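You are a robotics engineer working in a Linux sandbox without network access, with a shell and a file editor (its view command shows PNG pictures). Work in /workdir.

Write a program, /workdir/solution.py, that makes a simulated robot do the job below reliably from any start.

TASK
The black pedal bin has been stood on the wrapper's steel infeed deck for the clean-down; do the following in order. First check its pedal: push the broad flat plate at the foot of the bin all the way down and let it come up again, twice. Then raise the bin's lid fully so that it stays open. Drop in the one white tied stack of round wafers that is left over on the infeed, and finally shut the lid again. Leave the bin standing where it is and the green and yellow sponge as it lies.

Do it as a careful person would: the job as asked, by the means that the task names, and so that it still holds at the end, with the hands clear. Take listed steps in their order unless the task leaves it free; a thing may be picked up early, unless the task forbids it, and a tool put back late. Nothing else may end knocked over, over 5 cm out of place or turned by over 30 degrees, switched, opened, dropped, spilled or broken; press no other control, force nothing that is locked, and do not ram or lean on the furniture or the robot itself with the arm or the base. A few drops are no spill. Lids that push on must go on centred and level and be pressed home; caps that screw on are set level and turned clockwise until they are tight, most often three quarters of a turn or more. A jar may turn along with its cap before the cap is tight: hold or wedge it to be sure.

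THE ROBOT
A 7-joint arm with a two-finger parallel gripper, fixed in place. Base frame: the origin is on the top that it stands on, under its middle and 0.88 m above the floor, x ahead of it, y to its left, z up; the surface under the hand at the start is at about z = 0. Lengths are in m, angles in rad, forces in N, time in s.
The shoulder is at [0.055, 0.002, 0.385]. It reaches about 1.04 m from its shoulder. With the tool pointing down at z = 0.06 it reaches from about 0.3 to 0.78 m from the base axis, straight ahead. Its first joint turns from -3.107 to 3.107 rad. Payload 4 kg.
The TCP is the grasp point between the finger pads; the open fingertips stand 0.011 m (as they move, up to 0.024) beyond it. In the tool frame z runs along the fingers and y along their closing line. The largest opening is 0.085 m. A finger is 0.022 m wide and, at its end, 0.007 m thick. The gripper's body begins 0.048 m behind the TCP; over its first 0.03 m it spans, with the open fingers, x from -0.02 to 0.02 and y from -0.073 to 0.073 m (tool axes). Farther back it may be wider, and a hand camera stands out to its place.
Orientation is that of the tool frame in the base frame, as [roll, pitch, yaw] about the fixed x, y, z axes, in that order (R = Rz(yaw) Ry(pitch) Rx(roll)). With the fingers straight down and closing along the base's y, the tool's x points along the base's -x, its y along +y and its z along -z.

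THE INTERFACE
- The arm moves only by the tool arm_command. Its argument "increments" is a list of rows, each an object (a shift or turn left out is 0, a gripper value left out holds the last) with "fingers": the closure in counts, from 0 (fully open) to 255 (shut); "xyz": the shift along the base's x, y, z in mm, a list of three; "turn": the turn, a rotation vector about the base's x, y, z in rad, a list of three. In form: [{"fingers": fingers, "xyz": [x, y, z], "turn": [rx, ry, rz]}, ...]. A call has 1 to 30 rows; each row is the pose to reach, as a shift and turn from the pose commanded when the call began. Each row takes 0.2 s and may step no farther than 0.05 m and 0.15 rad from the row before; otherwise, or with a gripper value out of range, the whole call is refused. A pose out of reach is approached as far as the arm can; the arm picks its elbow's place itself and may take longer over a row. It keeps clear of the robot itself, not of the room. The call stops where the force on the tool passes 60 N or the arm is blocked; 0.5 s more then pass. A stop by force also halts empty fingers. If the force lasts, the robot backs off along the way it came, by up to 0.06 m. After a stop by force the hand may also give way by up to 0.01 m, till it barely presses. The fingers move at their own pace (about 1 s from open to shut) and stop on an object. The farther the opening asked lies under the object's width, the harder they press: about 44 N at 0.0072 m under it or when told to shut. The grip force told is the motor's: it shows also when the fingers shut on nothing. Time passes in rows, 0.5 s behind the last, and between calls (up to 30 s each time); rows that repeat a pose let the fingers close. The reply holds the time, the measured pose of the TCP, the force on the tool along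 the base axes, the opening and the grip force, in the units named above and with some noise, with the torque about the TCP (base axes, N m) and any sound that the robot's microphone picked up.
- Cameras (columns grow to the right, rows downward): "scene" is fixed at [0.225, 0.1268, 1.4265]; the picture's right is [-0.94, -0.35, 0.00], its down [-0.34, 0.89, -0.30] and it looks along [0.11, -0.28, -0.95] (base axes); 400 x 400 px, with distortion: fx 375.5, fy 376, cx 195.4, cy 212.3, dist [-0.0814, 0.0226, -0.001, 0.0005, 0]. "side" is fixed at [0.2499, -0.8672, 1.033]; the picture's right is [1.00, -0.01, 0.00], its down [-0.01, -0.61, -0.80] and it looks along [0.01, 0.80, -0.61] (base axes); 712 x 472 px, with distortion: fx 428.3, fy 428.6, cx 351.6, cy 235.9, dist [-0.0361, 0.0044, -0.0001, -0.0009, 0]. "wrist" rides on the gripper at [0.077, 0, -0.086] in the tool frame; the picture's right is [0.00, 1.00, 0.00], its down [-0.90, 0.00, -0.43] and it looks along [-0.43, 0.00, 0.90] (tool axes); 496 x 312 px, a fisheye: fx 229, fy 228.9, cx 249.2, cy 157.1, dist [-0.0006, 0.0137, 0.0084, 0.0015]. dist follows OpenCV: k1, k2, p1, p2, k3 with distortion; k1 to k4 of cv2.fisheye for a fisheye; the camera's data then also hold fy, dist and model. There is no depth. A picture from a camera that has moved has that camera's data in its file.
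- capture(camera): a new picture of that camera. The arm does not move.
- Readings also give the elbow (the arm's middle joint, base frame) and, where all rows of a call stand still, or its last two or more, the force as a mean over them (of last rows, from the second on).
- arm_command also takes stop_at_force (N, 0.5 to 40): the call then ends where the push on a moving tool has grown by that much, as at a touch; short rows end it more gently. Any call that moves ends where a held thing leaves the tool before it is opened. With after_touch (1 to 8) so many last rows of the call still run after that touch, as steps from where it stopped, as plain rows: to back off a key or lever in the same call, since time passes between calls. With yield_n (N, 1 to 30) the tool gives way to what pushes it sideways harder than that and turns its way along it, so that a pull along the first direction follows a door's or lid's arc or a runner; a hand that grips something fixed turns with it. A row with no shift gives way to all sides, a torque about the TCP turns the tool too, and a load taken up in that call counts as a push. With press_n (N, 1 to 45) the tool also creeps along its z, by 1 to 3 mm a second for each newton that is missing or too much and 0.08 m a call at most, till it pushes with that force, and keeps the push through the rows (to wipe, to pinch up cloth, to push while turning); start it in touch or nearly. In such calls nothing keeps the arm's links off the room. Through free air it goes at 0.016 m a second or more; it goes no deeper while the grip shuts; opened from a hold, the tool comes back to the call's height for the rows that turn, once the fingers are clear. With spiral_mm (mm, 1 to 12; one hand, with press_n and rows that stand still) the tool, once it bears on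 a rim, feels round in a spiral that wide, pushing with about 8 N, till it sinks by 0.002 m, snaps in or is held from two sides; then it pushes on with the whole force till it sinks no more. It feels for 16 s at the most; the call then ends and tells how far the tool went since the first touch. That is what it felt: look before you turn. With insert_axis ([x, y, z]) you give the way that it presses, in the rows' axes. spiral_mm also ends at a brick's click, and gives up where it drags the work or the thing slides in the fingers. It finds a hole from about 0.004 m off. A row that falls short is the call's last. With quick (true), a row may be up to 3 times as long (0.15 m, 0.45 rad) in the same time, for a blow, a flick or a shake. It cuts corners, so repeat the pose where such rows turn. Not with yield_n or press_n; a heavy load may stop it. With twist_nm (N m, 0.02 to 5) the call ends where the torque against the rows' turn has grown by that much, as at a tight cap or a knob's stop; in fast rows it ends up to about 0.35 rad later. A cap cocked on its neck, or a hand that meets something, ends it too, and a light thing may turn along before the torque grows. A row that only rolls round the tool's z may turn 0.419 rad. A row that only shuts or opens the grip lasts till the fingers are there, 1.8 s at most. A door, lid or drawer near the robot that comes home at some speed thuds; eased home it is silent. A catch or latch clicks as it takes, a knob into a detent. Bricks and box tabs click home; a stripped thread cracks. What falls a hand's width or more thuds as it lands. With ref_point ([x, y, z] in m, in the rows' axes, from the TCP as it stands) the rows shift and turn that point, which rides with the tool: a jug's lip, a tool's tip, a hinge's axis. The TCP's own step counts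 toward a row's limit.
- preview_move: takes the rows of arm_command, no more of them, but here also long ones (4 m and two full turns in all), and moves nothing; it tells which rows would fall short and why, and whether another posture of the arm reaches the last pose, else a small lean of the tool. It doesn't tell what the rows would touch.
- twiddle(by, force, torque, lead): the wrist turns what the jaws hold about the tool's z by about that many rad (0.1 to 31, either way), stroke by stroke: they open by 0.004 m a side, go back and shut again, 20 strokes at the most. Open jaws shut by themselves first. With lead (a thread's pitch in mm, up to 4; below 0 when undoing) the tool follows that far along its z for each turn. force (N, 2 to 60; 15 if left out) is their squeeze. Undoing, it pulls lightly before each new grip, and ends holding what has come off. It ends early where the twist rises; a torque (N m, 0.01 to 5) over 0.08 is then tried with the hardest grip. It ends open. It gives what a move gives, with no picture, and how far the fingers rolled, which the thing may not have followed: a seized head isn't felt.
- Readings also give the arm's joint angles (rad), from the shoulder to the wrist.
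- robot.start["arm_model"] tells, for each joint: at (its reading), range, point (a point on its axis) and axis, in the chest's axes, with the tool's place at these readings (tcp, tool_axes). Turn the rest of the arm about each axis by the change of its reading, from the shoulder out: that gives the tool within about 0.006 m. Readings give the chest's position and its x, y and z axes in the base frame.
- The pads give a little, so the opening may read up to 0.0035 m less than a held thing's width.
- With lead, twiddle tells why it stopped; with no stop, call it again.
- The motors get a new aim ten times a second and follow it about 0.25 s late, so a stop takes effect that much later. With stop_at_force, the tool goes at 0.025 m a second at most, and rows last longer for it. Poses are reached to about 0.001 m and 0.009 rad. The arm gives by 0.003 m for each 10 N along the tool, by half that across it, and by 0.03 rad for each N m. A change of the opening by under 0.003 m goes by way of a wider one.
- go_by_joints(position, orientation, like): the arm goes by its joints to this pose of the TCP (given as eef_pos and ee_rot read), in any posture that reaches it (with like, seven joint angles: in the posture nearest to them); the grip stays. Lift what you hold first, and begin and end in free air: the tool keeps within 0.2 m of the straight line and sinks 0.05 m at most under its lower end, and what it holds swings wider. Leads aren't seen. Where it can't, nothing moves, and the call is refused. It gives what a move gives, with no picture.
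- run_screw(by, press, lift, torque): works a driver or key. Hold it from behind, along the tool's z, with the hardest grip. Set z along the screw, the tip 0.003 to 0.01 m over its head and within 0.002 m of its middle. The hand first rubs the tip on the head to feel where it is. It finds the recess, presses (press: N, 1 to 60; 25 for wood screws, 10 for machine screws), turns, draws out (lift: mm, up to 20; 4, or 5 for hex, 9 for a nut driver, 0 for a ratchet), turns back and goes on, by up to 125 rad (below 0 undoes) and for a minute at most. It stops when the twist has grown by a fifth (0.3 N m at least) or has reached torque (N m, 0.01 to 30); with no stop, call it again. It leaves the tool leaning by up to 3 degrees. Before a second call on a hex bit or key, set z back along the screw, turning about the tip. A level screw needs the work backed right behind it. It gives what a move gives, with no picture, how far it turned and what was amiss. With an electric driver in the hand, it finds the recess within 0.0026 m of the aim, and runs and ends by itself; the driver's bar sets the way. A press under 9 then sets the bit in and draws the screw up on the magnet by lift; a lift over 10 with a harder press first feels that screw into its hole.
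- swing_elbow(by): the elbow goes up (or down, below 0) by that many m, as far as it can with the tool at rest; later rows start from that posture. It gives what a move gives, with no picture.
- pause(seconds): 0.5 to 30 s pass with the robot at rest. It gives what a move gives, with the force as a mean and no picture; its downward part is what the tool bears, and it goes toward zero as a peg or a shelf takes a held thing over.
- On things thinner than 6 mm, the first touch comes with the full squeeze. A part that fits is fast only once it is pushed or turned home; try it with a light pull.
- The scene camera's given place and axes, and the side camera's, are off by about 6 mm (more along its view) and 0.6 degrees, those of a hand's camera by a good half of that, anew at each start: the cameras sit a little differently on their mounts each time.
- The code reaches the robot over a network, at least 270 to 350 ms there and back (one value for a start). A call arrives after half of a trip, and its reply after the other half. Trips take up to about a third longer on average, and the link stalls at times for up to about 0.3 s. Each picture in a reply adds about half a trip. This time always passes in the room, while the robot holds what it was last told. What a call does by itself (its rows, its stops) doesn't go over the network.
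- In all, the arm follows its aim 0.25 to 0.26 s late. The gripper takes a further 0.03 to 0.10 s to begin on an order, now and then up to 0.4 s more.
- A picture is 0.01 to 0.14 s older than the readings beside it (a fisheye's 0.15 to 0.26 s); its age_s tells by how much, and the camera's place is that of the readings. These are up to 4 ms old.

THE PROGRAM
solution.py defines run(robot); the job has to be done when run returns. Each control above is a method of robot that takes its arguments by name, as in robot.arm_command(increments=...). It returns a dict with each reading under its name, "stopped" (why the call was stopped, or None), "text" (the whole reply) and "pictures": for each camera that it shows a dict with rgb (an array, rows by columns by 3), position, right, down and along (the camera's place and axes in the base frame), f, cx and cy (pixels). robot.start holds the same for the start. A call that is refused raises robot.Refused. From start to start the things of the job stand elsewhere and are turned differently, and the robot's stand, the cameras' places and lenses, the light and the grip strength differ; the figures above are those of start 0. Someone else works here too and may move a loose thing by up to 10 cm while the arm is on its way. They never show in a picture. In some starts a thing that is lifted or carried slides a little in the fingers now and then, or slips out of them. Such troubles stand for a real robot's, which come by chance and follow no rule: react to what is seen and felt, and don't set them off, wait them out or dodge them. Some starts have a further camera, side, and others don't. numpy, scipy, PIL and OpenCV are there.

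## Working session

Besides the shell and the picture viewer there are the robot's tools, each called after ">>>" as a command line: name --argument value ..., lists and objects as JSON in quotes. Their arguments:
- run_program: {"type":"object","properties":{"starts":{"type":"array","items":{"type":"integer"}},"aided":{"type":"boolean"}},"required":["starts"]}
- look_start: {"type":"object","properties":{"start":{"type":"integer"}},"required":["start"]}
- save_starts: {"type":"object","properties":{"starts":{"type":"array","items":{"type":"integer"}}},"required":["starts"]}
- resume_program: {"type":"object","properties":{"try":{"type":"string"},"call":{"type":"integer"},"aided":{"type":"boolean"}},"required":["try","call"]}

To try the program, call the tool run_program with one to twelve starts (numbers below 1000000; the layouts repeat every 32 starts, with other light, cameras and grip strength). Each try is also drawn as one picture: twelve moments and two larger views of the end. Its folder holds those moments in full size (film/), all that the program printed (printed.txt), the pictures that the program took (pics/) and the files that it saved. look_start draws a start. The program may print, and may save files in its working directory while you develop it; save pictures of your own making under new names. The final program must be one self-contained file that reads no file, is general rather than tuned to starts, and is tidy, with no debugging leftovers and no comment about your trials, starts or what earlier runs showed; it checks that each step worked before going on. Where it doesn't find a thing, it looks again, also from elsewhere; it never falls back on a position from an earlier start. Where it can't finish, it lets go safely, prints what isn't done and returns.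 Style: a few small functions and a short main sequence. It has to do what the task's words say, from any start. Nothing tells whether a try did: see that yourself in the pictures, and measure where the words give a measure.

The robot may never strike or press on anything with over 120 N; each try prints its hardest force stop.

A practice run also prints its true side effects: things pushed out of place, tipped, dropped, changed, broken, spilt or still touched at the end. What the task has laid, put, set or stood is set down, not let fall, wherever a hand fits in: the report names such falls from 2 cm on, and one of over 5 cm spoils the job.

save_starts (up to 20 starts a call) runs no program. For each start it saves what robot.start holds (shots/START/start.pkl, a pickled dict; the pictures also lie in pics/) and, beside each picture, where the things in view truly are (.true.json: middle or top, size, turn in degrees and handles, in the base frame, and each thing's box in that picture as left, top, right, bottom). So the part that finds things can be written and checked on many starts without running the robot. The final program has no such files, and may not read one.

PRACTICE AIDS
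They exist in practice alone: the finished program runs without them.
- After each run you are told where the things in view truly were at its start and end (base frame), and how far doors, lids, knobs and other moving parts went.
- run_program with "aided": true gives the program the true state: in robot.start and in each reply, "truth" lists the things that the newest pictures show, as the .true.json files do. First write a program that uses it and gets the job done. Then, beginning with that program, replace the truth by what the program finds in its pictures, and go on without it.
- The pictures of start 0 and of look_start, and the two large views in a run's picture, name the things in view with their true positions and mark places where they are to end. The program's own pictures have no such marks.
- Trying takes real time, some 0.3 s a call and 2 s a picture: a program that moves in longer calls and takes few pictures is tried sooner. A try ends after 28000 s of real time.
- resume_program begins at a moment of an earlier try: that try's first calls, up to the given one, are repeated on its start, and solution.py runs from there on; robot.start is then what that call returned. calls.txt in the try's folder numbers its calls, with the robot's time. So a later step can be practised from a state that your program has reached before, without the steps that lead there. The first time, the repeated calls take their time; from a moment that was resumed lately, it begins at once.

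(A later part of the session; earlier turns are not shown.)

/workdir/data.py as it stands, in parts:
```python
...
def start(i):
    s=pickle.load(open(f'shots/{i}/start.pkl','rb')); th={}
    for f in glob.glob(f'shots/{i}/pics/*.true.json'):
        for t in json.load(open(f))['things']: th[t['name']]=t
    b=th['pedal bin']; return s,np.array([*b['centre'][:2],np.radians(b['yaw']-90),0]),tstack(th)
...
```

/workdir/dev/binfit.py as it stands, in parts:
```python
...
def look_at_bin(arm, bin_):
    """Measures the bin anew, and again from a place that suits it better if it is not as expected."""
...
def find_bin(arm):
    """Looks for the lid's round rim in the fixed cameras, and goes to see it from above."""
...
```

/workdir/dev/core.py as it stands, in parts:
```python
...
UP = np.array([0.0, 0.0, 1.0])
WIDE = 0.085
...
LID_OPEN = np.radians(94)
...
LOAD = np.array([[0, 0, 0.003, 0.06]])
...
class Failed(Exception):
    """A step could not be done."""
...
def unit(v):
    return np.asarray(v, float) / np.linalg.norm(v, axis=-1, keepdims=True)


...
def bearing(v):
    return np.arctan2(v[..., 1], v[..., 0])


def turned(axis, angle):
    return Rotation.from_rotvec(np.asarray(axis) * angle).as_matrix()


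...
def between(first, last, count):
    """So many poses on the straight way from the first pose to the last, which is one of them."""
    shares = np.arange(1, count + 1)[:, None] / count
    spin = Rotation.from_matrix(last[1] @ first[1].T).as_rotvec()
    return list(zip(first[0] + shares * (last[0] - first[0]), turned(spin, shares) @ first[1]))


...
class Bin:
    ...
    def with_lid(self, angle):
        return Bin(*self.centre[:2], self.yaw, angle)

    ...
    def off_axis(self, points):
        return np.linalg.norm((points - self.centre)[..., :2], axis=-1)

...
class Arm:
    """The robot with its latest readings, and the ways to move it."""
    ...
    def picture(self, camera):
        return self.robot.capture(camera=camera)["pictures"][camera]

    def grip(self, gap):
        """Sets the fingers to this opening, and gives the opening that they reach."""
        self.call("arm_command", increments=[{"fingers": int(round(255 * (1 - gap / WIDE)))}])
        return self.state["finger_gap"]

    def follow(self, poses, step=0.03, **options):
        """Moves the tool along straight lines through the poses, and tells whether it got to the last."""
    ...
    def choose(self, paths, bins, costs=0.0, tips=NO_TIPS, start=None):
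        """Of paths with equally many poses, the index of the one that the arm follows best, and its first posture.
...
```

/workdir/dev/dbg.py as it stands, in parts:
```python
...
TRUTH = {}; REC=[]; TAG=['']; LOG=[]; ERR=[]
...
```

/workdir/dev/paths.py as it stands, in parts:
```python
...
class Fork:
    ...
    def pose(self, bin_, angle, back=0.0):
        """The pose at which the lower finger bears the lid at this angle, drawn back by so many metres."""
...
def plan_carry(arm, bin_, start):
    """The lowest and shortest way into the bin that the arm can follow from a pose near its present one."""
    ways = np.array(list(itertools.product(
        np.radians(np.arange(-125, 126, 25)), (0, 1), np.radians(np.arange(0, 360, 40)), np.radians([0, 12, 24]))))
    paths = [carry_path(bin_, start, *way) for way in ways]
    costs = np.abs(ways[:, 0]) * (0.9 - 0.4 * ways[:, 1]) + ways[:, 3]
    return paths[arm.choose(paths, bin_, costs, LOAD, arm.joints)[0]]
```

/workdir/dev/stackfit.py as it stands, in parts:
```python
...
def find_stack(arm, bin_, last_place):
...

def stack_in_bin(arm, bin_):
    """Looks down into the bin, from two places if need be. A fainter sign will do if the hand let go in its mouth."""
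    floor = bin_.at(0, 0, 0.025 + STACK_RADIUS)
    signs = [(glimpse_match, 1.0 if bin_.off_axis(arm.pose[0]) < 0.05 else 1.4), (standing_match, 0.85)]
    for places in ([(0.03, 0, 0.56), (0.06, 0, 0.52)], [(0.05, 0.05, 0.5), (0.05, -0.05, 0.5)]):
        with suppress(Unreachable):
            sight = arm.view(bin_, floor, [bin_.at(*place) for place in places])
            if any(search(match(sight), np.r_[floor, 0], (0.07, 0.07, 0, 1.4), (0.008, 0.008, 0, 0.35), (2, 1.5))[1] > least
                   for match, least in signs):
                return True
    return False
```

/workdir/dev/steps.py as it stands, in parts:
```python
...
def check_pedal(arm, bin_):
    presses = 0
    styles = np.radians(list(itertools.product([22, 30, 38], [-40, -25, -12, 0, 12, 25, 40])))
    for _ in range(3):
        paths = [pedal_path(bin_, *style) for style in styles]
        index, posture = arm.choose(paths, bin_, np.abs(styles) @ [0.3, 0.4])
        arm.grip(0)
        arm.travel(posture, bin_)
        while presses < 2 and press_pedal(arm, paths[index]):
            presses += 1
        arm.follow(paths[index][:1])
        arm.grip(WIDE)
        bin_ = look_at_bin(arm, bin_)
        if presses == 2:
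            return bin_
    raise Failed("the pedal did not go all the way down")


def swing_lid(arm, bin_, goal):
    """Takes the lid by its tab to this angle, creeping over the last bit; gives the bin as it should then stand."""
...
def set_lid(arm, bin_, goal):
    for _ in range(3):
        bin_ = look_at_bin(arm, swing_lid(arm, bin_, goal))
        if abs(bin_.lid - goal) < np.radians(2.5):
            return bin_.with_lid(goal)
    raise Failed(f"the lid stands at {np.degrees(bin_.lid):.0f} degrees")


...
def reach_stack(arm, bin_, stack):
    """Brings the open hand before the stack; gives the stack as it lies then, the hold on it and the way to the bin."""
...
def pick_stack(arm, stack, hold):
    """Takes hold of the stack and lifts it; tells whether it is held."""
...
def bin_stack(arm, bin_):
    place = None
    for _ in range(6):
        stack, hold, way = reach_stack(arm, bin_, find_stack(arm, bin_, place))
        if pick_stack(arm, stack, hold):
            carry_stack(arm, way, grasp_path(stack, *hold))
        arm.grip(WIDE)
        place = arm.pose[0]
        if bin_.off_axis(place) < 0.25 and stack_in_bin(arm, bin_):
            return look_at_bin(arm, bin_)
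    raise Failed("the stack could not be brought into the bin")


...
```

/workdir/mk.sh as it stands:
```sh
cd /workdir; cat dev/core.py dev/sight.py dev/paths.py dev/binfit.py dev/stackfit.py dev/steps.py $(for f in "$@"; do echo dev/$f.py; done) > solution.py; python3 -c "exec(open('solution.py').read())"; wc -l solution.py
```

>>> run_program --starts '[65,64,67,71,72,73]' --aided true

```text
start 65: the program ran to its end; ended at 172 s after 65 calls; force stops 0; side effects: none; picture: runs/018_start65/film.png
truly, at the start (base frame, m): pedal middle [0.604, -0.003, 0.039], turned to -0.0 degrees (shut 0.0, open 6.0); pedal bin lid middle [0.605, 0.146, 0.363], turned to -0.0 degrees (shut 0.0, open 94.0); long tied wafer stack middle [0.342, 0.596, 0.037], turned -15.0 degrees; pedal bin middle [0.605, 0.147, 0.173], turned -1.0 degrees
truly, at the end (base frame, m): pedal middle [0.604, -0.003, 0.039], turned to -0.0 degrees (shut 0.0, open 6.0); pedal bin lid middle [0.606, 0.295, 0.474], turned to 94.0 degrees (shut 0.0, open 94.0); long tied wafer stack middle [0.612, 0.132, 0.068], turned 104.0 degrees; pedal bin middle [0.605, 0.147, 0.173], turned -1.0 degrees
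truly, parts that move: pedal turns from 0 (shut) to 6 (open) degrees: -0 at the start, -0 to -0 on the way, -0 at the end; pedal bin lid turns from 0 (shut) to 94 (open) degrees: -0 at the start, -0 to 94 on the way, 94 at the end; chain pusher slides from -104 (shut) to 4 (open) mm: -0 at the start, -0 to -0 on the way, -0 at the end; chain carrier slides from -578 (shut) to 1534 (open) mm: 0 at the start, 0 to 0 on the way, 0 at the end; chain carrier slides from -460 (shut) to 1653 (open) mm: 0 at the start, 0 to 0 on the way, 0 at the end; chain carrier slides from -675 (shut) to 1438 (open) mm: 0 at the start, 0 to 0 on the way, 0 at the end; chain carrier slides from -793 (shut) to 1320 (open) mm: 0 at the start, 0 to 0 on the way, 0 at the end; chain carrier slides from -363 (shut) to 1749 (open) mm: 0 at the start, 0 to 0 on the way, 0 at the end
stand [0.338, 0.598, 0.044] -10.0 90
binned
picks 1 rolls 0 swings 1 presses 0 see_bin 3 see_stack 4 lost 0 thuds 1 refused 0 [3.1 1.  0.1 0.9] [ 1.2  2.1  7.  72. ]

start 64: the program ran to its end; ended at 228 s after 96 calls; force stops 0; side effects: none; picture: runs/018_start64/film.png
truly, at the start (base frame, m): pedal middle [0.194, -0.302, 0.039], turned to -0.0 degrees (shut 0.0, open 6.0); pedal bin lid middle [0.327, -0.235, 0.363], turned to -0.0 degrees (shut 0.0, open 94.0); long tied wafer stack middle [0.689, 0.188, 0.037], turned -5.0 degrees; pedal bin middle [0.328, -0.235, 0.173], turned -63.0 degrees
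truly, at the end (base frame, m): pedal middle [0.193, -0.304, 0.039], turned to -0.0 degrees (shut 0.0, open 6.0); pedal bin lid middle [0.326, -0.238, 0.363], turned to -0.0 degrees (shut 0.0, open 94.0); long tied wafer stack middle [0.408, -0.093, 0.037], turned -44.0 degrees; pedal bin middle [0.327, -0.238, 0.173], turned -64.0 degrees; chain pusher middle [0.449, 0.117, 0.002], slid to -0.0 (shut -0.104, open 0.004); wafer crumb middle [0.545, 0.05, 0.001], turned -20.0 degrees; sliding guide rail middle [0.576, -0.113, 0.023], slid to -0.0 (shut 0.0, open 0.03); sponge middle [0.191, -0.021, 0.016]; chain pusher middle [0.601, -0.035, 0.002], slid to -0.0 (shut -0.104, open 0.004); chain carrier middle [0.536, 0.036, -0.086], slid to 0.0 (shut -0.793, open 1.32); chain carrier middle [0.452, 0.12, -0.086], slid to 0.0 (shut -0.675, open 1.438); chain carrier middle [0.604, -0.032, -0.086], slid to 0.0 (shut -0.89, open 1.223); chain pusher middle [0.297, 0.269, 0.002], slid to -0.0 (shut -0.104, open 0.004); chain carrier middle [0.688, -0.116, -0.086], slid to 0.0 (shut -1.008, open 1.104); chain pusher middle [0.753, -0.187, 0.002], slid to -0.0 (shut -0.104, open 0.004); chain carrier middle [0.756, -0.184, -0.086], slid to 0.0 (shut -1.104, open 1.008)
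truly, parts that move: pedal turns from 0 (shut) to 6 (open) degrees: -0 at the start, -0 to -0 on the way, -0 at the end; pedal bin lid turns from 0 (shut) to 94 (open) degrees: -0 at the start, -0 to 94 on the way, -0 at the end; chain pusher slides from -104 (shut) to 4 (open) mm: -0 at the start, -0 to -0 on the way, -0 at the end; sliding guide rail slides from 0 (shut) to 30 (open) mm: 0 at the start, 0 to 0 on the way, -0 at the end; chain carrier slides from -1008 (shut) to 1104 (open) mm: 0 at the start, 0 to 0 on the way, 0 at the end; chain carrier slides from -1104 (shut) to 1008 (open) mm: 0 at the start, 0 to 0 on the way, 0 at the end; chain carrier slides from -1223 (shut) to 890 (open) mm: 0 at the start, 0 to 0 on the way, 0 at the end; chain carrier slides from -890 (shut) to 1223 (open) mm: 0 at the start, 0 to 0 on the way, 0 at the end
rail [0.409, -0.092, 0.037] -43.0 26
FAILED the arm has no clear way to that place
picks 2 rolls 1 swings 1 presses 0 see_bin 2 see_stack 8 lost 0 thuds 1 refused 0 [1.  0.8 0.3 0.7] [ 0.9 13.4  1.2  2.5]

start 67: the program crashed; ended at 97 s after 39 calls; force stops 0; side effects: stack is still touched; picture: runs/018_start67/film.png
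truly, at the start (base frame, m): pedal middle [0.165, 0.463, 0.039], turned to -0.0 degrees (shut 0.0, open 6.0); pedal bin lid middle [0.313, 0.484, 0.363], turned to -0.0 degrees (shut 0.0, open 94.0); long tied wafer stack middle [0.788, 0.175, 0.037], turned 86.0 degrees; pedal bin middle [0.314, 0.484, 0.173], turned -82.0 degrees
truly, at the end (base frame, m): pedal middle [0.165, 0.463, 0.039], turned to -0.0 degrees (shut 0.0, open 6.0); pedal bin lid middle [0.461, 0.504, 0.474], turned to 94.0 degrees (shut 0.0, open 94.0); long tied wafer stack middle [0.781, 0.169, 0.138], turned 87.0 degrees; pedal bin middle [0.314, 0.484, 0.173], turned -82.0 degrees; wafer crumb middle [0.768, 0.276, 0.046], turned -130.0 degrees; chain pusher middle [0.718, 0.365, 0.002], slid to -0.0 (shut -0.104, open 0.004); chain pusher middle [0.566, 0.212, 0.002], slid to -0.0 (shut -0.104, open 0.004); sliding guide rail middle [0.488, 0.237, 0.023], slid to 0.0 (shut 0.0, open 0.03); chain pusher middle [0.87, 0.517, 0.002], slid to -0.0 (shut -0.104, open 0.004); chain pusher middle [0.414, 0.06, 0.002], slid to -0.0 (shut -0.104, open 0.004)
truly, parts that move: pedal turns from 0 (shut) to 6 (open) degrees: -0 at the start, -0 to -0 on the way, -0 at the end; pedal bin lid turns from 0 (shut) to 94 (open) degrees: -0 at the start, -0 to 94 on the way, 94 at the end; chain pusher slides from -104 (shut) to 4 (open) mm: -0 at the start, -0 to -0 on the way, -0 at the end; sliding guide rail slides from 0 (shut) to 30 (open) mm: 0 at the start, 0 to 0 on the way, 0 at the end
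picks 1 rolls 0 swings 1 presses 0 see_bin 2 see_stack 2 lost 0 thuds 0 refused 0 [0.3 1.8 0.3 0.1] [0.5 1.3 0.  1. ]
Traceback (most recent call last):
  File "solution.py", line 930, in run
    try: _run(robot)
         ~~~~^^^^^^^
  File "solution.py", line 980, in _run
    try: _awkward(robot)
         ~~~~~~~~^^^^^^^
  File "solution.py", line 961, in _awkward
    lane = np.array(TRUTH['chain carrier']['centre'])*[1,1,0]; along = unit(TRUTH['chain carrier']['axis']); across = np.cross(UP,along)
                    ~~~~~^^^^^^^^^^^^^^^^^
KeyError: 'chain carrier'

start 71: the program ran to its end; ended at 514 s after 190 calls; force stops 4, the hardest at 78 N; side effects: none; picture: runs/018_start71/film.png
truly, at the start (base frame, m): pedal middle [0.754, -0.046, 0.039], turned to -0.0 degrees (shut 0.0, open 6.0); pedal bin lid middle [0.712, 0.097, 0.363], turned to -0.0 degrees (shut 0.0, open 94.0); long tied wafer stack middle [0.381, 0.584, 0.037], turned -121.0 degrees; pedal bin middle [0.712, 0.098, 0.173], turned 16.0 degrees
truly, at the end (base frame, m): pedal middle [0.762, -0.049, 0.039], turned to -0.0 degrees (shut 0.0, open 6.0); pedal bin lid middle [0.719, 0.094, 0.363], turned to -0.0 degrees (shut 0.0, open 94.0); long tied wafer stack middle [0.434, 0.075, 0.037], turned 19.0 degrees; pedal bin middle [0.718, 0.095, 0.173], turned 17.0 degrees; sliding guide rail middle [0.537, 0.277, 0.023], slid to 0.0 (shut 0.0, open 0.03); sponge middle [0.2, 0.07, 0.016]; chain pusher middle [0.5, 0.35, 0.002], slid to -0.0 (shut -0.104, open 0.004); wafer crumb middle [0.4, 0.371, 0.001], turned 25.0 degrees; chain pusher middle [0.285, 0.35, 0.002], slid to -0.0 (shut -0.104, open 0.004); chain carrier middle [0.403, 0.354, -0.086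], slid to 0.0 (shut -0.793, open 1.32); wafer crumb middle [0.312, 0.448, 0.046], turned 5.0 degrees; chain pusher middle [0.715, 0.35, 0.002], slid to -0.0 (shut -0.104, open 0.004); chain carrier middle [0.188, 0.354, -0.086], slid to 0.0 (shut -0.578, open 1.534)
truly, parts that move: pedal turns from 0 (shut) to 6 (open) degrees: -0 at the start, -0 to -0 on the way, -0 at the end; pedal bin lid turns from 0 (shut) to 94 (open) degrees: -0 at the start, -0 to 94 on the way, -0 at the end; chain pusher slides from -104 (shut) to 4 (open) mm: -0 at the start, -0 to -0 on the way, -0 at the end; chain carrier slides from -793 (shut) to 1320 (open) mm: 0 at the start, 0 to 0 on the way, 0 at the end; chain carrier slides from -578 (shut) to 1534 (open) mm: 0 at the start, 0 to 0 on the way, 0 at the end; sliding guide rail slides from 0 (shut) to 30 (open) mm: 0 at the start, 0 to 0 on the way, 0 at the end; chain carrier slides from -890 (shut) to 1223 (open) mm: 0 at the start, 0 to 0 on the way, 0 at the end; chain carrier slides from -1008 (shut) to 1104 (open) mm: 0 at the start, 0 to 0 on the way, 0 at the end
wall [0.529, 0.146, 0.038] -89.0 4
FAILED the stack could not be brought into the bin
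picks 7 rolls 0 swings 1 presses 0 see_bin 2 see_stack 17 lost 3 thuds 4 refused 0 [1.2 0.6 0.2 0.1] [7.4 1.5 1.  3.9]

start 72: the program ran to its end; ended at 170 s after 72 calls; force stops 0; side effects: none; picture: runs/018_start72/film.png
truly, at the start (base frame, m): pedal middle [0.657, -0.08, 0.039], turned to -0.0 degrees (shut 0.0, open 6.0); pedal bin lid middle [0.714, 0.058, 0.363], turned to -0.0 degrees (shut 0.0, open 94.0); long tied wafer stack middle [0.586, 0.519, 0.037], turned -31.0 degrees; pedal bin middle [0.714, 0.059, 0.173], turned -22.0 degrees
truly, at the end (base frame, m): pedal middle [0.663, -0.09, 0.039], turned to -0.0 degrees (shut 0.0, open 6.0); pedal bin lid middle [0.771, 0.188, 0.474], turned to 94.0 degrees (shut 0.0, open 94.0); long tied wafer stack middle [0.582, 0.167, 0.037], turned 15.0 degrees; pedal bin middle [0.717, 0.05, 0.173], turned -21.0 degrees; sponge middle [0.45, 0.07, 0.016]; chain pusher middle [0.535, 0.35, 0.002], slid to -0.0 (shut -0.104, open 0.004); sliding guide rail middle [0.787, 0.277, 0.023], slid to -0.0 (shut 0.0, open 0.03); wafer crumb middle [0.562, 0.448, 0.046], turned 5.0 degrees; chain carrier middle [0.438, 0.354, -0.086], slid to 0.0 (shut -0.578, open 1.534); chain pusher middle [0.75, 0.35, 0.002], slid to -0.0 (shut -0.104, open 0.004); chain pusher middle [0.32, 0.35, 0.002], slid to -0.0 (shut -0.104, open 0.004); crumb drawer middle [0.27, 0.024, -0.203], slid to 0.0 (shut 0.0, open 0.38)
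truly, parts that move: pedal turns from 0 (shut) to 6 (open) degrees: -0 at the start, -0 to -0 on the way, -0 at the end; pedal bin lid turns from 0 (shut) to 94 (open) degrees: -0 at the start, -0 to 94 on the way, 94 at the end; chain pusher slides from -104 (shut) to 4 (open) mm: -0 at the start, -0 to -0 on the way, -0 at the end; sliding guide rail slides from 0 (shut) to 30 (open) mm: 0 at the start, 0 to 0 on the way, -0 at the end; chain carrier slides from -578 (shut) to 1534 (open) mm: 0 at the start, 0 to 0 on the way, 0 at the end; chain carrier slides from -363 (shut) to 1749 (open) mm: 0 at the start, 0 to 0 on the way, 0 at the end; chain carrier slides from -793 (shut) to 1320 (open) mm: 0 at the start, 0 to 0 on the way, 0 at the end; chain carrier slides from -890 (shut) to 1223 (open) mm: 0 at the start, 0 to 0 on the way, 0 at the end
rail [0.582, 0.167, 0.037] 15.0 45
FAILED the arm has no clear way to that place
picks 1 rolls 0 swings 1 presses 0 see_bin 2 see_stack 7 lost 0 thuds 0 refused 0 [2.5 2.9 0.6 0.1] [ 7.3  6.5  1.2 16.5]

start 73: the program crashed; ended at 101 s after 40 calls; force stops 0; side effects: stack is still touched; picture: runs/018_start73/film.png
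truly, at the start (base frame, m): pedal middle [0.412, -0.136, 0.039], turned to -0.0 degrees (shut 0.0, open 6.0); pedal bin lid middle [0.452, -0.28, 0.363], turned to -0.0 degrees (shut 0.0, open 94.0); long tied wafer stack middle [0.18, -0.776, 0.037], turned 144.0 degrees; pedal bin middle [0.452, -0.281, 0.173], turned -164.0 degrees
truly, at the end (base frame, m): pedal middle [0.411, -0.136, 0.039], turned to -0.0 degrees (shut 0.0, open 6.0); pedal bin lid middle [0.492, -0.423, 0.474], turned to 94.0 degrees (shut 0.0, open 94.0); long tied wafer stack middle [0.175, -0.781, 0.037], turned 144.0 degrees; pedal bin middle [0.452, -0.281, 0.173], turned -164.0 degrees; wafer crumb middle [0.276, -0.768, 0.046], turned 140.0 degrees; chain pusher middle [0.365, -0.718, 0.002], slid to -0.0 (shut -0.104, open 0.004); chain pusher middle [0.212, -0.566, 0.002], slid to -0.0 (shut -0.104, open 0.004); sliding guide rail middle [0.237, -0.488, 0.023], slid to 0.0 (shut 0.0, open 0.03); chain pusher middle [0.517, -0.87, 0.002], slid to -0.0 (shut -0.104, open 0.004); chain pusher middle [0.06, -0.414, 0.002], slid to -0.0 (shut -0.104, open 0.004)
truly, parts that move: pedal turns from 0 (shut) to 6 (open) degrees: -0 at the start, -0 to -0 on the way, -0 at the end; pedal bin lid turns from 0 (shut) to 94 (open) degrees: -0 at the start, -0 to 94 on the way, 94 at the end; chain pusher slides from -104 (shut) to 4 (open) mm: -0 at the start, -0 to -0 on the way, -0 at the end; sliding guide rail slides from 0 (shut) to 30 (open) mm: 0 at the start, 0 to 0 on the way, 0 at the end
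picks 1 rolls 0 swings 1 presses 0 see_bin 2 see_stack 2 lost 1 thuds 0 refused 0 [2.  0.8 0.2 0.2] [0.3 2.  0.  1.3]
Traceback (most recent call last):
  File "solution.py", line 930, in run
    try: _run(robot)
         ~~~~^^^^^^^
  File "solution.py", line 980, in _run
    try: _awkward(robot)
         ~~~~~~~~^^^^^^^
  File "solution.py", line 959, in _awkward
    assert pick_stack(arm, stack, hold)
           ~~~~~~~~~~^^^^^^^^^^^^^^^^^^
AssertionError
```

```bash
cd /workdir && f(){ awk '/== pick_stack/{c++} c>=1' runs/018_start$1/log.txt | grep -v "climb\|^== see\|^pause" | sed 's/stopped in row/STOP/; s/array//g; s/  gap/ gap/' | cut -c1-190; }; f 71 | sed -n 5,75p
```

```text
arm_co t 86.2 p [0.381, 0.5841, 0.1368] F [-0.5, -0.1, -0.5] gap 0.0743 42.0 q [1.07, 1.11, -0.0, 0.86, 0.0, 1.16, -0.02]   
=> pick_stack True
arm_co t 91.8 p [0.5354, 0.1458, 0.1364] F [-3.7, 1.8, -1.9] gap 0.0743 41.6 q [0.18, 0.79, -0.2, 1.66, 0.22, 0.71, 1.11]   
arm_co t 93.0 p [0.5354, 0.1453, 0.1362] F [-1.6, -0.4, -0.7] gap 0.0743 41.8 q [0.18, 0.78, -0.2, 1.67, 0.22, 0.7, 1.1] STOP 2: the force on the tool chang thud 
arm_co t 94.2 p [0.5314, 0.1471, 0.1336] F [-6.4, 0.8, -3.9] gap 0.0846 0.1 q [0.18, 0.79, -0.2, 1.67, 0.22, 0.71, 1.1]  thud 
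arm_co t 96.8 p [0.5321, 0.1481, 0.2536] F [-5.2, 1.8, -3.8] gap 0.0846 0.0 q [0.14, 0.6, -0.26, 1.56, 0.17, 1.0, 1.14]   
  pic 5 wrist {'n lid': -0.0, 'stack': [0.529, 0.146, 0.038], ' rail': 0.0}
== find_stack
go_by_ t 102.1 p [0.4144, 0.305, 0.3003] F [-0.2, 0.4, -0.1] gap 0.0852 0.2 q [0.37, 0.58, -0.38, 1.48, 0.04, 1.21, 1.39]   
go_by_ t 104.0 p [0.4179, 0.4366, 0.2954] F [0.5, 0.4, 0.1] gap 0.0852 0.2 q [0.62, 0.71, -0.21, 1.24, -0.15, 1.2, 1.65]   
go_by_ t 105.9 p [0.3927, 0.5411, 0.2296] F [-0.6, 0.2, -0.5] gap 0.0852 0.1 q [0.86, 0.89, -0.02, 1.09, -0.32, 1.14, 1.9]   
  pic 6 wrist {'n lid': -0.0, 'stack': [0.529, 0.146, 0.038], ' rail': 0.0}
=> see_stack None
go_by_ t 111.5 p [0.3568, 0.4946, 0.2198] F [-0.1, -0.6, 0.0] gap 0.0852 0.1 q [0.77, 0.8, -0.13, 1.35, -0.33, 1.01, 1.42]   
go_by_ t 115.0 p [0.4115, 0.4229, 0.1881] F [-0.6, 0.0, 0.2] gap 0.0852 0.1 q [0.64, 0.7, -0.2, 1.67, -0.11, 0.59, 0.56]   
go_by_ t 117.6 p [0.4919, 0.2471, 0.2249] F [-0.3, 0.6, -0.4] gap 0.0852 0.1 q [0.51, 0.46, -0.01, 2.03, 0.02, 0.25, -0.0]   
  pic 7 wrist {'n lid': -0.0, 'stack': [0.529, 0.146, 0.038], ' rail': 0.0}
=> see_stack None
go_by_ t 122.5 p [0.4247, 0.2783, 0.1613] F [-0.8, 0.2, -0.2] gap 0.0852 0.1 q [0.51, 0.58, -0.12, 2.13, -0.06, 0.12, -0.05]   
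go_by_ t 124.4 p [0.3794, 0.3077, 0.1319] F [-0.6, 0.1, -0.2] gap 0.0852 0.1 q [0.68, 0.64, -0.1, 2.26, -0.35, -0.15, -0.0]   
go_by_ t 126.6 p [0.542, 0.2568, 0.2207] F [-0.8, 0.4, 0.6] gap 0.0852 0.1 q [0.67, 0.59, 0.01, 2.21, -0.68, -0.5, -0.02]   
  pic 8 wrist {'n lid': -0.0, 'stack': [0.529, 0.146, 0.038], ' rail': 0.0}
=> see_stack None
go_by_ t 133.2 p [0.4243, 0.3928, 0.2797] F [0.3, -0.6, 0.0] gap 0.0852 0.0 q [0.54, 0.42, -0.22, 1.95, -0.38, 0.3, 0.23]   
go_by_ t 134.5 p [0.3887, 0.2987, 0.2299] F [-1.4, -0.8, -0.5] gap 0.0852 0.1 q [0.48, 0.41, -0.16, 2.09, -0.32, 0.38, 0.24]   
go_by_ t 137.0 p [0.302, 0.3648, 0.5035] F [-0.5, 0.1, 0.4] gap 0.0852 0.2 q [0.83, -0.08, -0.14, 1.76, -0.01, 0.92, 0.09]   
  pic 9 wrist {'n lid': -0.0, 'stack': [0.529, 0.146, 0.038], ' rail': 0.0}
  pic 10 scene {'n lid': -0.0, 'stack': [0.529, 0.146, 0.038], ' rail': 0.0}
go_by_ t 145.9 p [0.2925, 0.2632, 0.3015] F [0.2, -0.7, 0.1] gap 0.0852 0.1 q [0.53, 0.21, -0.13, 2.03, -0.26, 0.88, 0.98]   
go_by_ t 148.1 p [0.3663, 0.2421, 0.2394] F [0.2, -0.1, 0.5] gap 0.0852 0.1 q [0.34, 0.42, -0.16, 2.0, -0.3, 0.74, 1.39]   
go_by_ t 150.9 p [0.4775, 0.0816, 0.2285] F [0.4, 0.8, -0.3] gap 0.0852 0.0 q [-0.08, 0.47, -0.04, 1.98, -0.51, 0.69, 2.02]   
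  pic 11 wrist {'n lid': -0.0, 'stack': [0.529, 0.146, 0.038], ' rail': 0.0}
=> see_stack [([0.5289, 0.1451, 0.0377]), ([ 0.05, -1.  , -0.  ]), 'err', ([ 0.9, -0.1, -0.3,  1.8])]
=> find_stack 
== plan_grasp
=> plan_grasp [  8.  40. -57.]
go_by_ t 157.2 p [0.276, 0.3268, 0.2681] F [0.4, 0.4, 0.4] gap 0.0852 0.0 q [0.63, 0.38, -0.33, 1.91, -0.01, 0.85, 1.49]   
go_by_ t 160.1 p [0.4411, 0.3313, 0.3459] F [0.5, 0.7, 0.2] gap 0.0852 0.0 q [0.75, 0.43, -0.17, 1.56, 0.36, 1.06, 0.85]   
go_by_ t 162.7 p [0.5139, 0.2119, 0.1176] F [-0.1, 0.1, 0.1] gap 0.0852 0.1 q [0.78, 1.07, -0.0, 1.34, 0.62, 1.24, 0.42]   
== plan_carry
=> plan_carry 
  pic 12 wrist {'n lid': -0.0, 'stack': [0.529, 0.146, 0.038], ' rail': 0.0}
=> see_stack [([0.5277, 0.1386, 0.0377]), ([ 0.09, -1.  , -0.  ]), 'err', ([ 7.4, -1.5, -0.3,  3.9])]
== pick_stack
arm_co t 166.9 p [0.5114, 0.206, 0.1177] F [-0.1, -0.2, -0.2] gap 0.0852 0.1 q [0.78, 1.06, -0.0, 1.38, 0.65, 1.2, 0.43]   
arm_co t 171.3 p [0.5246, 0.1468, 0.0485] F [0.8, -0.3, 0.2] gap 0.0852 0.0 q [0.72, 1.15, 0.05, 1.48, 0.72, 1.0, 0.36]   
arm_co t 173.3 p [0.5244, 0.1474, 0.0492] F [-0.6, -0.1, 0.2] gap 0.0758 42.4 q [0.72, 1.15, 0.05, 1.48, 0.72, 1.0, 0.36]   
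arm_co t 176.0 p [0.5189, 0.174, 0.1501] F [-0.1, -0.7, -0.9] gap 0.0758 42.1 q [0.74, 0.97, 0.01, 1.47, 0.67, 1.18, 0.46]   
=> pick_stack True
== carry_stack
arm_co t 180.0 p [0.4262, 0.0893, 0.1406] F [0.2, 0.2, 0.4] gap 0.0 26.0 q [0.55, 0.67, 0.09, 2.0, 0.42, 0.64, -0.06] STOP 16: the held thing left the to  
arm_co t 181.1 p [0.4255, 0.0899, 0.1394] F [-0.3, 0.1, 0.8] gap 0.0 34.3 q [0.56, 0.68, 0.1, 2.0, 0.43, 0.65, -0.07]   
=> carry_stack None
arm_co t 183.2 p [0.4255, 0.0899, 0.1393] F [0.6, -0.8, 0.5] gap 0.0854 0.0 q [0.56, 0.68, 0.1, 2.0, 0.43, 0.65, -0.07]   
== find_stack
go_by_ t 187.7 p [0.4091, 0.1765, 0.2322] F [-0.1, 0.4, -0.3] gap 0.0854 0.1 q [0.61, 0.45, -0.03, 1.94, 0.31, 0.81, -1.06]   
go_by_ t 191.1 p [0.3756, 0.1512, 0.2195] F [-0.2, 0.5, 0.4] gap 0.0854 0.0 q [0.55, 0.46, 0.02, 1.96, 0.12, 0.86, -1.87]   
go_by_ t 194.5 p [0.4358, 0.1299, 0.2335] F [-0.5, 0.8, 0.5] gap 0.0854 0.1 q [0.49, 0.53, 0.03, 1.79, 0.2, 0.99, -2.69]   
  pic 13 wrist {'n lid': -0.0, 'stack': [0.478, 0.126, 0.038], ' rail': 0.0}
=> see_stack [([0.4774, 0.1263, 0.037 ]), ([0.49, 0.87, 0.  ]), 'err', ([ 0.1, -0.7, -1. ,  1. ])]
=> find_stack 
== plan_grasp
=> plan_grasp [  0.   0. -57.]
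go_by_ t 200.2 p [0.3573, -0.0455, 0.2033] F [-0.1, 0.8, -0.6] gap 0.0854 0.0 q [0.36, 0.44, 0.23, 2.2, 0.37, 0.69, -2.67]   
go_by_ t 201.8 p [0.4125, 0.0377, 0.1396] F [0.1, -0.1, -0.3] gap 0.0854 0.0 q [0.3, 0.6, 0.11, 2.12, 0.17, 0.48, -2.51]   
go_by_ t 203.5 p [0.4779, 0.1265, 0.1267] F [0.3, 0.8, 0.0] gap 0.0854 0.1 q [0.29, 0.71, -0.01, 1.89, 0.01, 0.55, -2.38]   
== plan_carry
=> plan_carry 
  pic 14 wrist {'n lid': -0.0, 'stack': [0.478, 0.126, 0.038], ' rail': 0.0}
=> see_stack [([0.4774, 0.1263, 0.037 ]), ([0.44, 0.9 , 0.  ]), 'err', ([ 0.1, -0.7, -1. ,  1.8])]
== pick_stack
```

View /workdir/runs/018_start71/film.png

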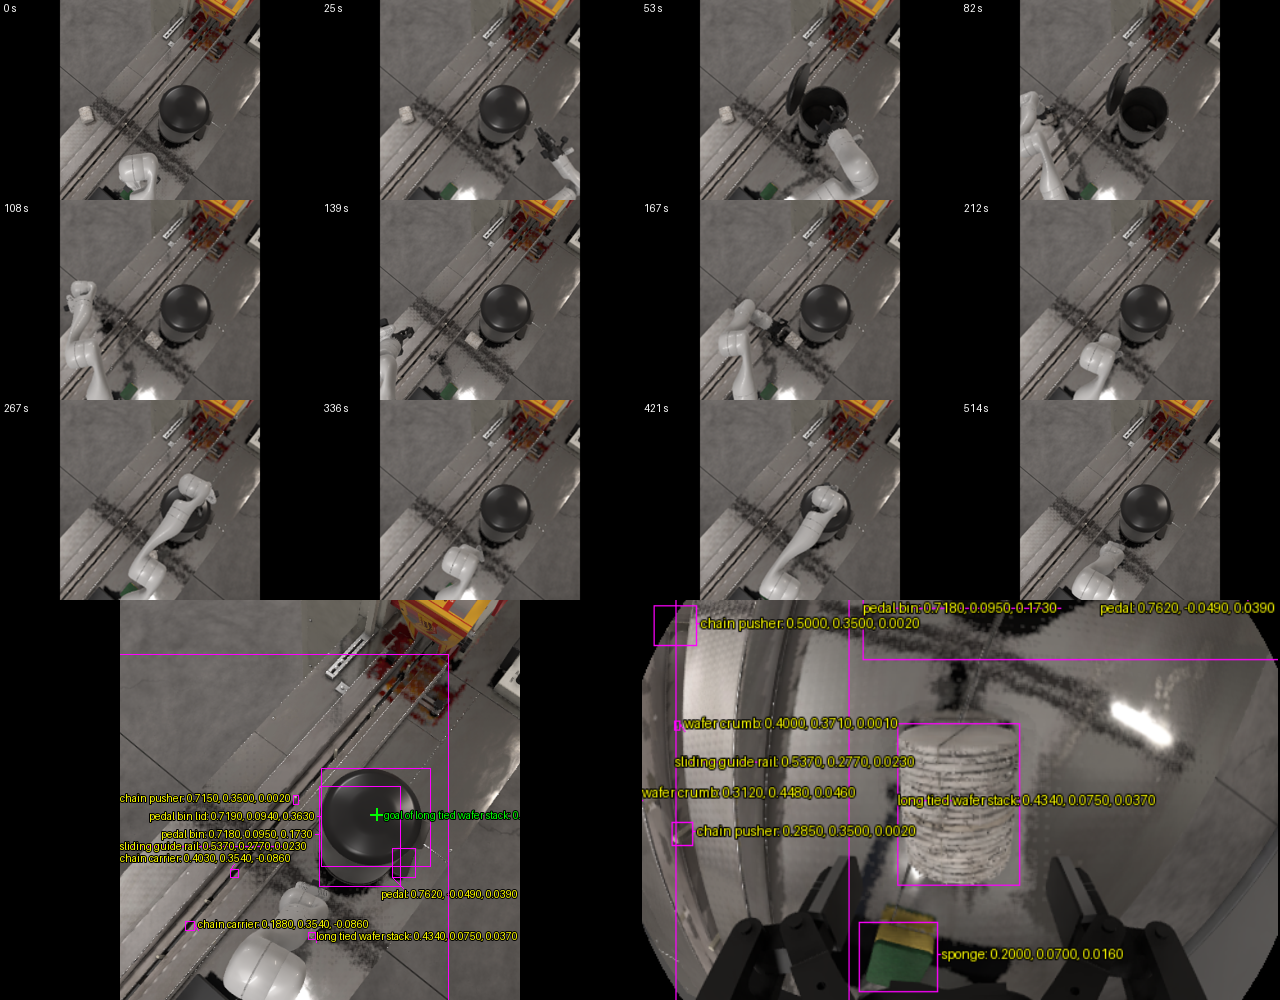

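```bash
cd /workdir && f(){ awk '/== pick_stack/{c++} c>=1' runs/018_start$1/log.txt | grep -v "climb\|^== see\|^pause\|^go_by\|plan_carry\|find_stack\|== plan" | sed 's/stopped in row/STOP/; s/array//g; s/  gap/ gap/; s/ q \[[^]]*\]//' | cut -c1-150; }; f 71 | sed -n '38,200p' | grep "STOP\|plan_grasp\|pic " | cut -c1-140; echo; f 64 | sed -n '7,60p'; echo; f 72 | sed -n '7,40p'; f 73 | tail -6
```

```text
=> plan_grasp [  0.   0. -57.]
  pic 14 wrist {'n lid': -0.0, 'stack': [0.478, 0.126, 0.038], ' rail': 0.0}
arm_co t 229.8 p [0.7092, 0.0857, 0.4177] F [-0.8, -0.2, 1.9] gap 0.074 36.4 STOP 28: the force on the tool pass  
arm_co t 241.1 p [0.4354, 0.1254, 0.1379] F [0.4, -0.8, -0.1] gap 0.0 34.6 STOP 14: the held thing left the to thud 
arm_co t 244.1 p [0.453, 0.1258, 0.0959] F [1.0, -0.5, 0.5] gap 0.0 34.6 STOP 11: the force on the tool chan  
  pic 15 wrist {'n lid': -0.0, 'stack': [0.432, 0.098, 0.037], ' rail': 0.0}
  pic 16 wrist {'n lid': -0.0, 'stack': [0.432, 0.098, 0.037], ' rail': 0.0}
  pic 17 wrist {'n lid': -0.0, 'stack': [0.432, 0.098, 0.037], ' rail': 0.0}
=> plan_grasp [ 0.  0. 57.]
  pic 18 wrist {'n lid': -0.0, 'stack': [0.432, 0.098, 0.037], ' rail': 0.0}
arm_co t 317.6 p [0.709, 0.083, 0.4175] F [-1.9, -0.8, 2.6] gap 0.0739 37.9 STOP 28: the force on the tool pass  
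  pic 19 wrist {'n lid': -0.0, 'stack': [0.431, 0.094, 0.038], ' rail': 0.0}
=> plan_grasp [ 0.  0. 57.]
  pic 20 wrist {'n lid': -0.0, 'stack': [0.431, 0.094, 0.038], ' rail': 0.0}
arm_co t 372.4 p [0.4223, 0.0823, 0.3737] F [-0.5, -0.1, -0.4] gap 0.0 20.7 STOP 22: the held thing left the to thud 
  pic 21 wrist {'n lid': -0.0, 'stack': [0.436, 0.075, 0.038], ' rail': 0.0}
=> plan_grasp [ 0.  0. 57.]
  pic 22 wrist {'n lid': -0.0, 'stack': [0.436, 0.075, 0.038], ' rail': 0.0}
arm_co t 420.9 p [0.7086, 0.0843, 0.4175] F [-1.0, -0.4, 1.6] gap 0.0737 39.0 STOP 21: the force on the tool pass  
  pic 23 wrist {'n lid': -0.0, 'stack': [0.435, 0.076, 0.037], ' rail': 0.0}
=> plan_grasp [ 0.  0. 57.]
  pic 24 wrist {'n lid': -0.0, 'stack': [0.435, 0.076, 0.037], ' rail': 0.0}
arm_co t 492.0 p [0.7092, 0.0842, 0.4179] F [-1.3, -0.4, 2.3] gap 0.0739 40.1 STOP 21: the force on the tool pass  
arm_co t 509.6 p [0.4341, 0.0757, 0.0395] F [0.4, 1.1, 1.4] gap 0.0739 40.6 STOP 20: the force on the tool chan  

arm_co t 110.5 p [0.441, -0.0594, 0.1358] F [-0.5, -0.1, -1.0] gap 0.0752 34.1   
arm_co t 114.4 p [0.4405, -0.0601, 0.0726] F [-0.1, -0.4, -1.2] gap 0.075 33.9 STOP 15: the force on the tool chan thud 
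arm_co t 115.8 p [0.4402, -0.0605, 0.0728] F [-2.0, -0.5, 0.7] gap 0.0852 0.0   
arm_co t 118.9 p [0.4421, -0.0586, 0.1929] F [0.2, 0.3, -0.5] gap 0.0852 0.1   
  pic 5 wrist {'n lid': -0.0, 'stack': [0.409, -0.092, 0.037], ' rail': -0.0}
  pic 6 wrist {'n lid': -0.0, 'stack': [0.409, -0.092, 0.037], ' rail': -0.0}
=> see_stack None
  pic 7 wrist {'n lid': -0.0, 'stack': [0.409, -0.092, 0.037], ' rail': -0.0}
=> see_stack None
  pic 8 wrist {'n lid': -0.0, 'stack': [0.409, -0.092, 0.037], ' rail': -0.0}
=> see_stack None
  pic 9 wrist {'n lid': -0.0, 'stack': [0.409, -0.092, 0.037], ' rail': -0.0}
  pic 10 scene {'n lid': -0.0, 'stack': [0.409, -0.092, 0.037], ' rail': -0.0}
  pic 11 wrist {'n lid': -0.0, 'stack': [0.409, -0.092, 0.037], ' rail': -0.0}
=> see_stack [([ 0.4188, -0.0828,  0.037 ]), ([ 0.71, -0.71, -0.  ]), 'err', ([ 0.9, 13.4,  0. ,  1.9])]
=> plan_grasp [-24.  10.  57.]
  pic 12 wrist {'n lid': -0.0, 'stack': [0.409, -0.092, 0.037], ' rail': -0.0}
=> see_stack [([ 0.4098, -0.0922,  0.0382]), ([ 0.72, -0.69, -0.  ]), 'err', ([0.8, 0.4, 1.2, 1. ])]
== pick_stack
arm_co t 173.7 p [0.4235, -0.0552, 0.1181] F [0.3, -0.4, -0.9] gap 0.0852 0.1   
arm_co t 177.9 p [0.4123, -0.0861, 0.0511] F [0.0, 0.3, -0.2] gap 0.0852 0.1 STOP 9: the force on the tool chang  
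== roll_clear
arm_co t 179.7 p [0.4122, -0.0866, 0.0488] F [2.1, 4.1, 1.7] [-0.17, 0.14, -0.04] gap 0.0856 0.5   
arm_co t 180.8 p [0.4118, -0.0861, 0.0512] F [1.6, 4.0, -1.5] gap 0.085 0.0   
arm_co t 184.3 p [0.4201, -0.0829, 0.0559] F [-1.8, -1.3, 0.4] gap 0.0851 0.1 STOP 13: the force on the tool chan  
=> roll_clear None
arm_co t 187.2 p [0.4355, -0.0466, 0.1351] F [-0.3, -0.3, 1.1] gap 0.0851 0.1   
=> pick_stack False
arm_co t 188.3 p [0.4354, -0.0465, 0.1351] F [0.2, 1.1, 0.0] gap 0.0851 0.0   
== stack_in_bin
  pic 13 wrist {'n lid': -0.0, 'stack': [0.408, -0.093, 0.037], ' rail': -0.0}
  pic 14 wrist {'n lid': -0.0, 'stack': [0.408, -0.093, 0.037], ' rail': -0.0}
=> stack_in_bin False
  pic 15 wrist {'n lid': -0.0, 'stack': [0.408, -0.093, 0.037], ' rail': -0.0}
=> see_stack [([ 0.4088, -0.0926,  0.037 ]), ([ 0.72, -0.69, -0.  ]), 'err', ([0.3, 0.9, 0. , 0. ])]
=> plan_grasp [-24.  30.  57.]

arm_co t 103.4 p [0.5852, 0.214, 0.1364] F [-2.4, 2.6, -1.9] gap 0.0746 30.8   
arm_co t 104.6 p [0.5851, 0.2136, 0.1371] F [-2.3, -0.4, -1.3] gap 0.0746 30.4 STOP 2: the force on the tool chang  
arm_co t 105.8 p [0.5857, 0.2146, 0.1369] F [-0.5, 3.6, -0.5] gap 0.085 0.1   
arm_co t 108.5 p [0.5881, 0.2129, 0.2566] F [0.1, -0.2, -0.2] gap 0.085 0.0   
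  pic 5 wrist {'n lid': 94.0, 'stack': [0.582, 0.167, 0.037], ' rail': -0.0}
  pic 6 wrist {'n lid': 94.0, 'stack': [0.582, 0.167, 0.037], ' rail': -0.0}
=> see_stack None
  pic 7 wrist {'n lid': 94.0, 'stack': [0.582, 0.167, 0.037], ' rail': -0.0}
=> see_stack None
  pic 8 wrist {'n lid': 94.0, 'stack': [0.582, 0.167, 0.037], ' rail': -0.0}
=> see_stack None
  pic 9 wrist {'n lid': 94.0, 'stack': [0.582, 0.167, 0.037], ' rail': -0.0}
  pic 10 scene {'n lid': 94.0, 'stack': [0.582, 0.167, 0.037], ' rail': -0.0}
  pic 11 wrist {'n lid': 94.0, 'stack': [0.582, 0.167, 0.037], ' rail': -0.0}
=> see_stack [([0.5874, 0.1752, 0.037 ]), ([ 1.  , -0.03, -0.  ]), 'err', ([ 7.3,  6.5,  0. , 16.5])]
=> plan_grasp [ 0. 40. 57.]
  pic 12 wrist {'n lid': 94.0, 'stack': [0.582, 0.167, 0.037], ' rail': -0.0}
=> see_stack [([0.5846, 0.1672, 0.037 ]), ([0.97, 0.24, 0.  ]), 'err', ([ 2.6, -0.5,  0. ,  1.2])]
=> plan_grasp [-8. 30. 57.]
== pick_stack
arm_co t 92.2 p [0.1619, -0.7494, 0.1222] F [-0.3, 0.3, 0.0] gap 0.0851 0.0   
arm_co t 96.8 p [0.1791, -0.7771, 0.0369] F [-1.3, -0.4, 0.1] gap 0.0851 0.0   
arm_co t 98.8 p [0.1794, -0.7768, 0.0368] F [-0.1, 0.3, 0.2] gap 0.0752 39.4   
arm_co t 101.0 p [0.1744, -0.7714, 0.1017] F [-0.6, -0.4, 2.3] gap 0.0002 0.9 STOP 7: the held thing left the too  
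=> pick_stack False
```

```bash
cd /workdir && python3 - <<'E'
s=open('dev/paths.py').read()
s=s.replace("return paths[arm.choose(paths, bin_, costs, LOAD, arm.joints)[0]]","return paths[arm.choose([path[2:] for path in paths], bin_, costs, LOAD, arm.joints)[0]]")
open('dev/paths.py','w').write(s)
s=open('dev/steps.py').read()
s=s.replace('''    for _ in range(3):
        bin_ = look_at_bin(arm, swing_lid(arm, bin_, goal))
        if abs(bin_.lid - goal) < np.radians(2.5):
            return bin_.with_lid(goal)
    raise Failed(f"the lid stands at {np.degrees(bin_.lid):.0f} degrees")
''','''    for swings in itertools.count():
        if abs(bin_.lid - goal) < np.radians(2.5):
            return bin_.with_lid(goal)
        if swings == 3:
            raise Failed(f"the lid stands at {np.degrees(bin_.lid):.0f} degrees")
        bin_ = look_at_bin(arm, swing_lid(arm, bin_, goal))
''')
s=s.replace('''        if bin_.off_axis(place) < 0.25 and stack_in_bin(arm, bin_):
            return look_at_bin(arm, bin_)
''','''        bin_ = set_lid(arm, look_at_bin(arm, bin_), LID_OPEN)
        if bin_.off_axis(place) < 0.25 and stack_in_bin(arm, bin_, place):
            return bin_
''')
open('dev/steps.py','w').write(s)
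s=open('dev/stackfit.py').read()
s=s.replace("def stack_in_bin(arm, bin_):","def stack_in_bin(arm, bin_, let_go_at):").replace("bin_.off_axis(arm.pose[0]) < 0.05","bin_.off_axis(let_go_at) < 0.05").replace("if the hand let go in its mouth","if it was let go in the mouth")
open('dev/stackfit.py','w').write(s)
E
cat > dev/drops.py <<'E'


def _drops(robot):
    arm = Arm(robot)
    rng = np.random.default_rng(int(robot.start['pictures']['scene']['rgb'].sum()))
    bin_ = find_bin(arm); globals()['plan_carry'] = lambda *a: None
    place = None; tries = 0
    for _ in range(9):
        stack, hold, way = reach_stack(arm, bin_, find_stack(arm, bin_, place)); tries += 1
        if pick_stack(arm, stack, hold):
            print(' picked after', tries, np.degrees(hold[:2]).round()); tries = 0
            rail = TRUTH['sliding guide rail']; across = -unit(rail['axis']); along = np.cross(UP, across); lane = np.array(rail['centre'])*[1,1,0] + 0.073*across
            for k in range(50):
                d = rng.uniform(-0.13, 0.14); goal = lane + along*((stack[0]-lane)@along + rng.uniform(-0.12,0.12)) + d*across + 0.14*UP
                rot = turned(UP, rng.uniform(-0.7,0.7)) @ arm.pose[1]
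                if bin_.off_axis(goal) < 0.3 or np.linalg.norm(goal) > 0.85: continue
                with suppress(Unreachable):
                    arm.choose([between(arm.pose,(goal,rot),5)], bin_, 0, LOAD, arm.joints); break
            arm.follow([(goal, rot)], step=0.02); arm.grip(WIDE); arm.picture('wrist'); st = TRUTH['long tied wafer stack']
            print('drop', len(REC), round(d,3), '-> across', round((st['centre']-lane)@across,3), 'z', st['centre'][2], 'yaw', round((st['yaw']-np.degrees(bearing(along))+90)%180-90), 'foot/top', st['foot_top_z'], end='')
        arm.grip(WIDE); place = arm.pose[0]
        if tries > 3: print(' stuck'); return
def _run(robot):
    try: _drops(robot)
    except Failed as e: print(' FAILED', e)
E
sh mk.sh dbg drops
```

```text
962 solution.py
```

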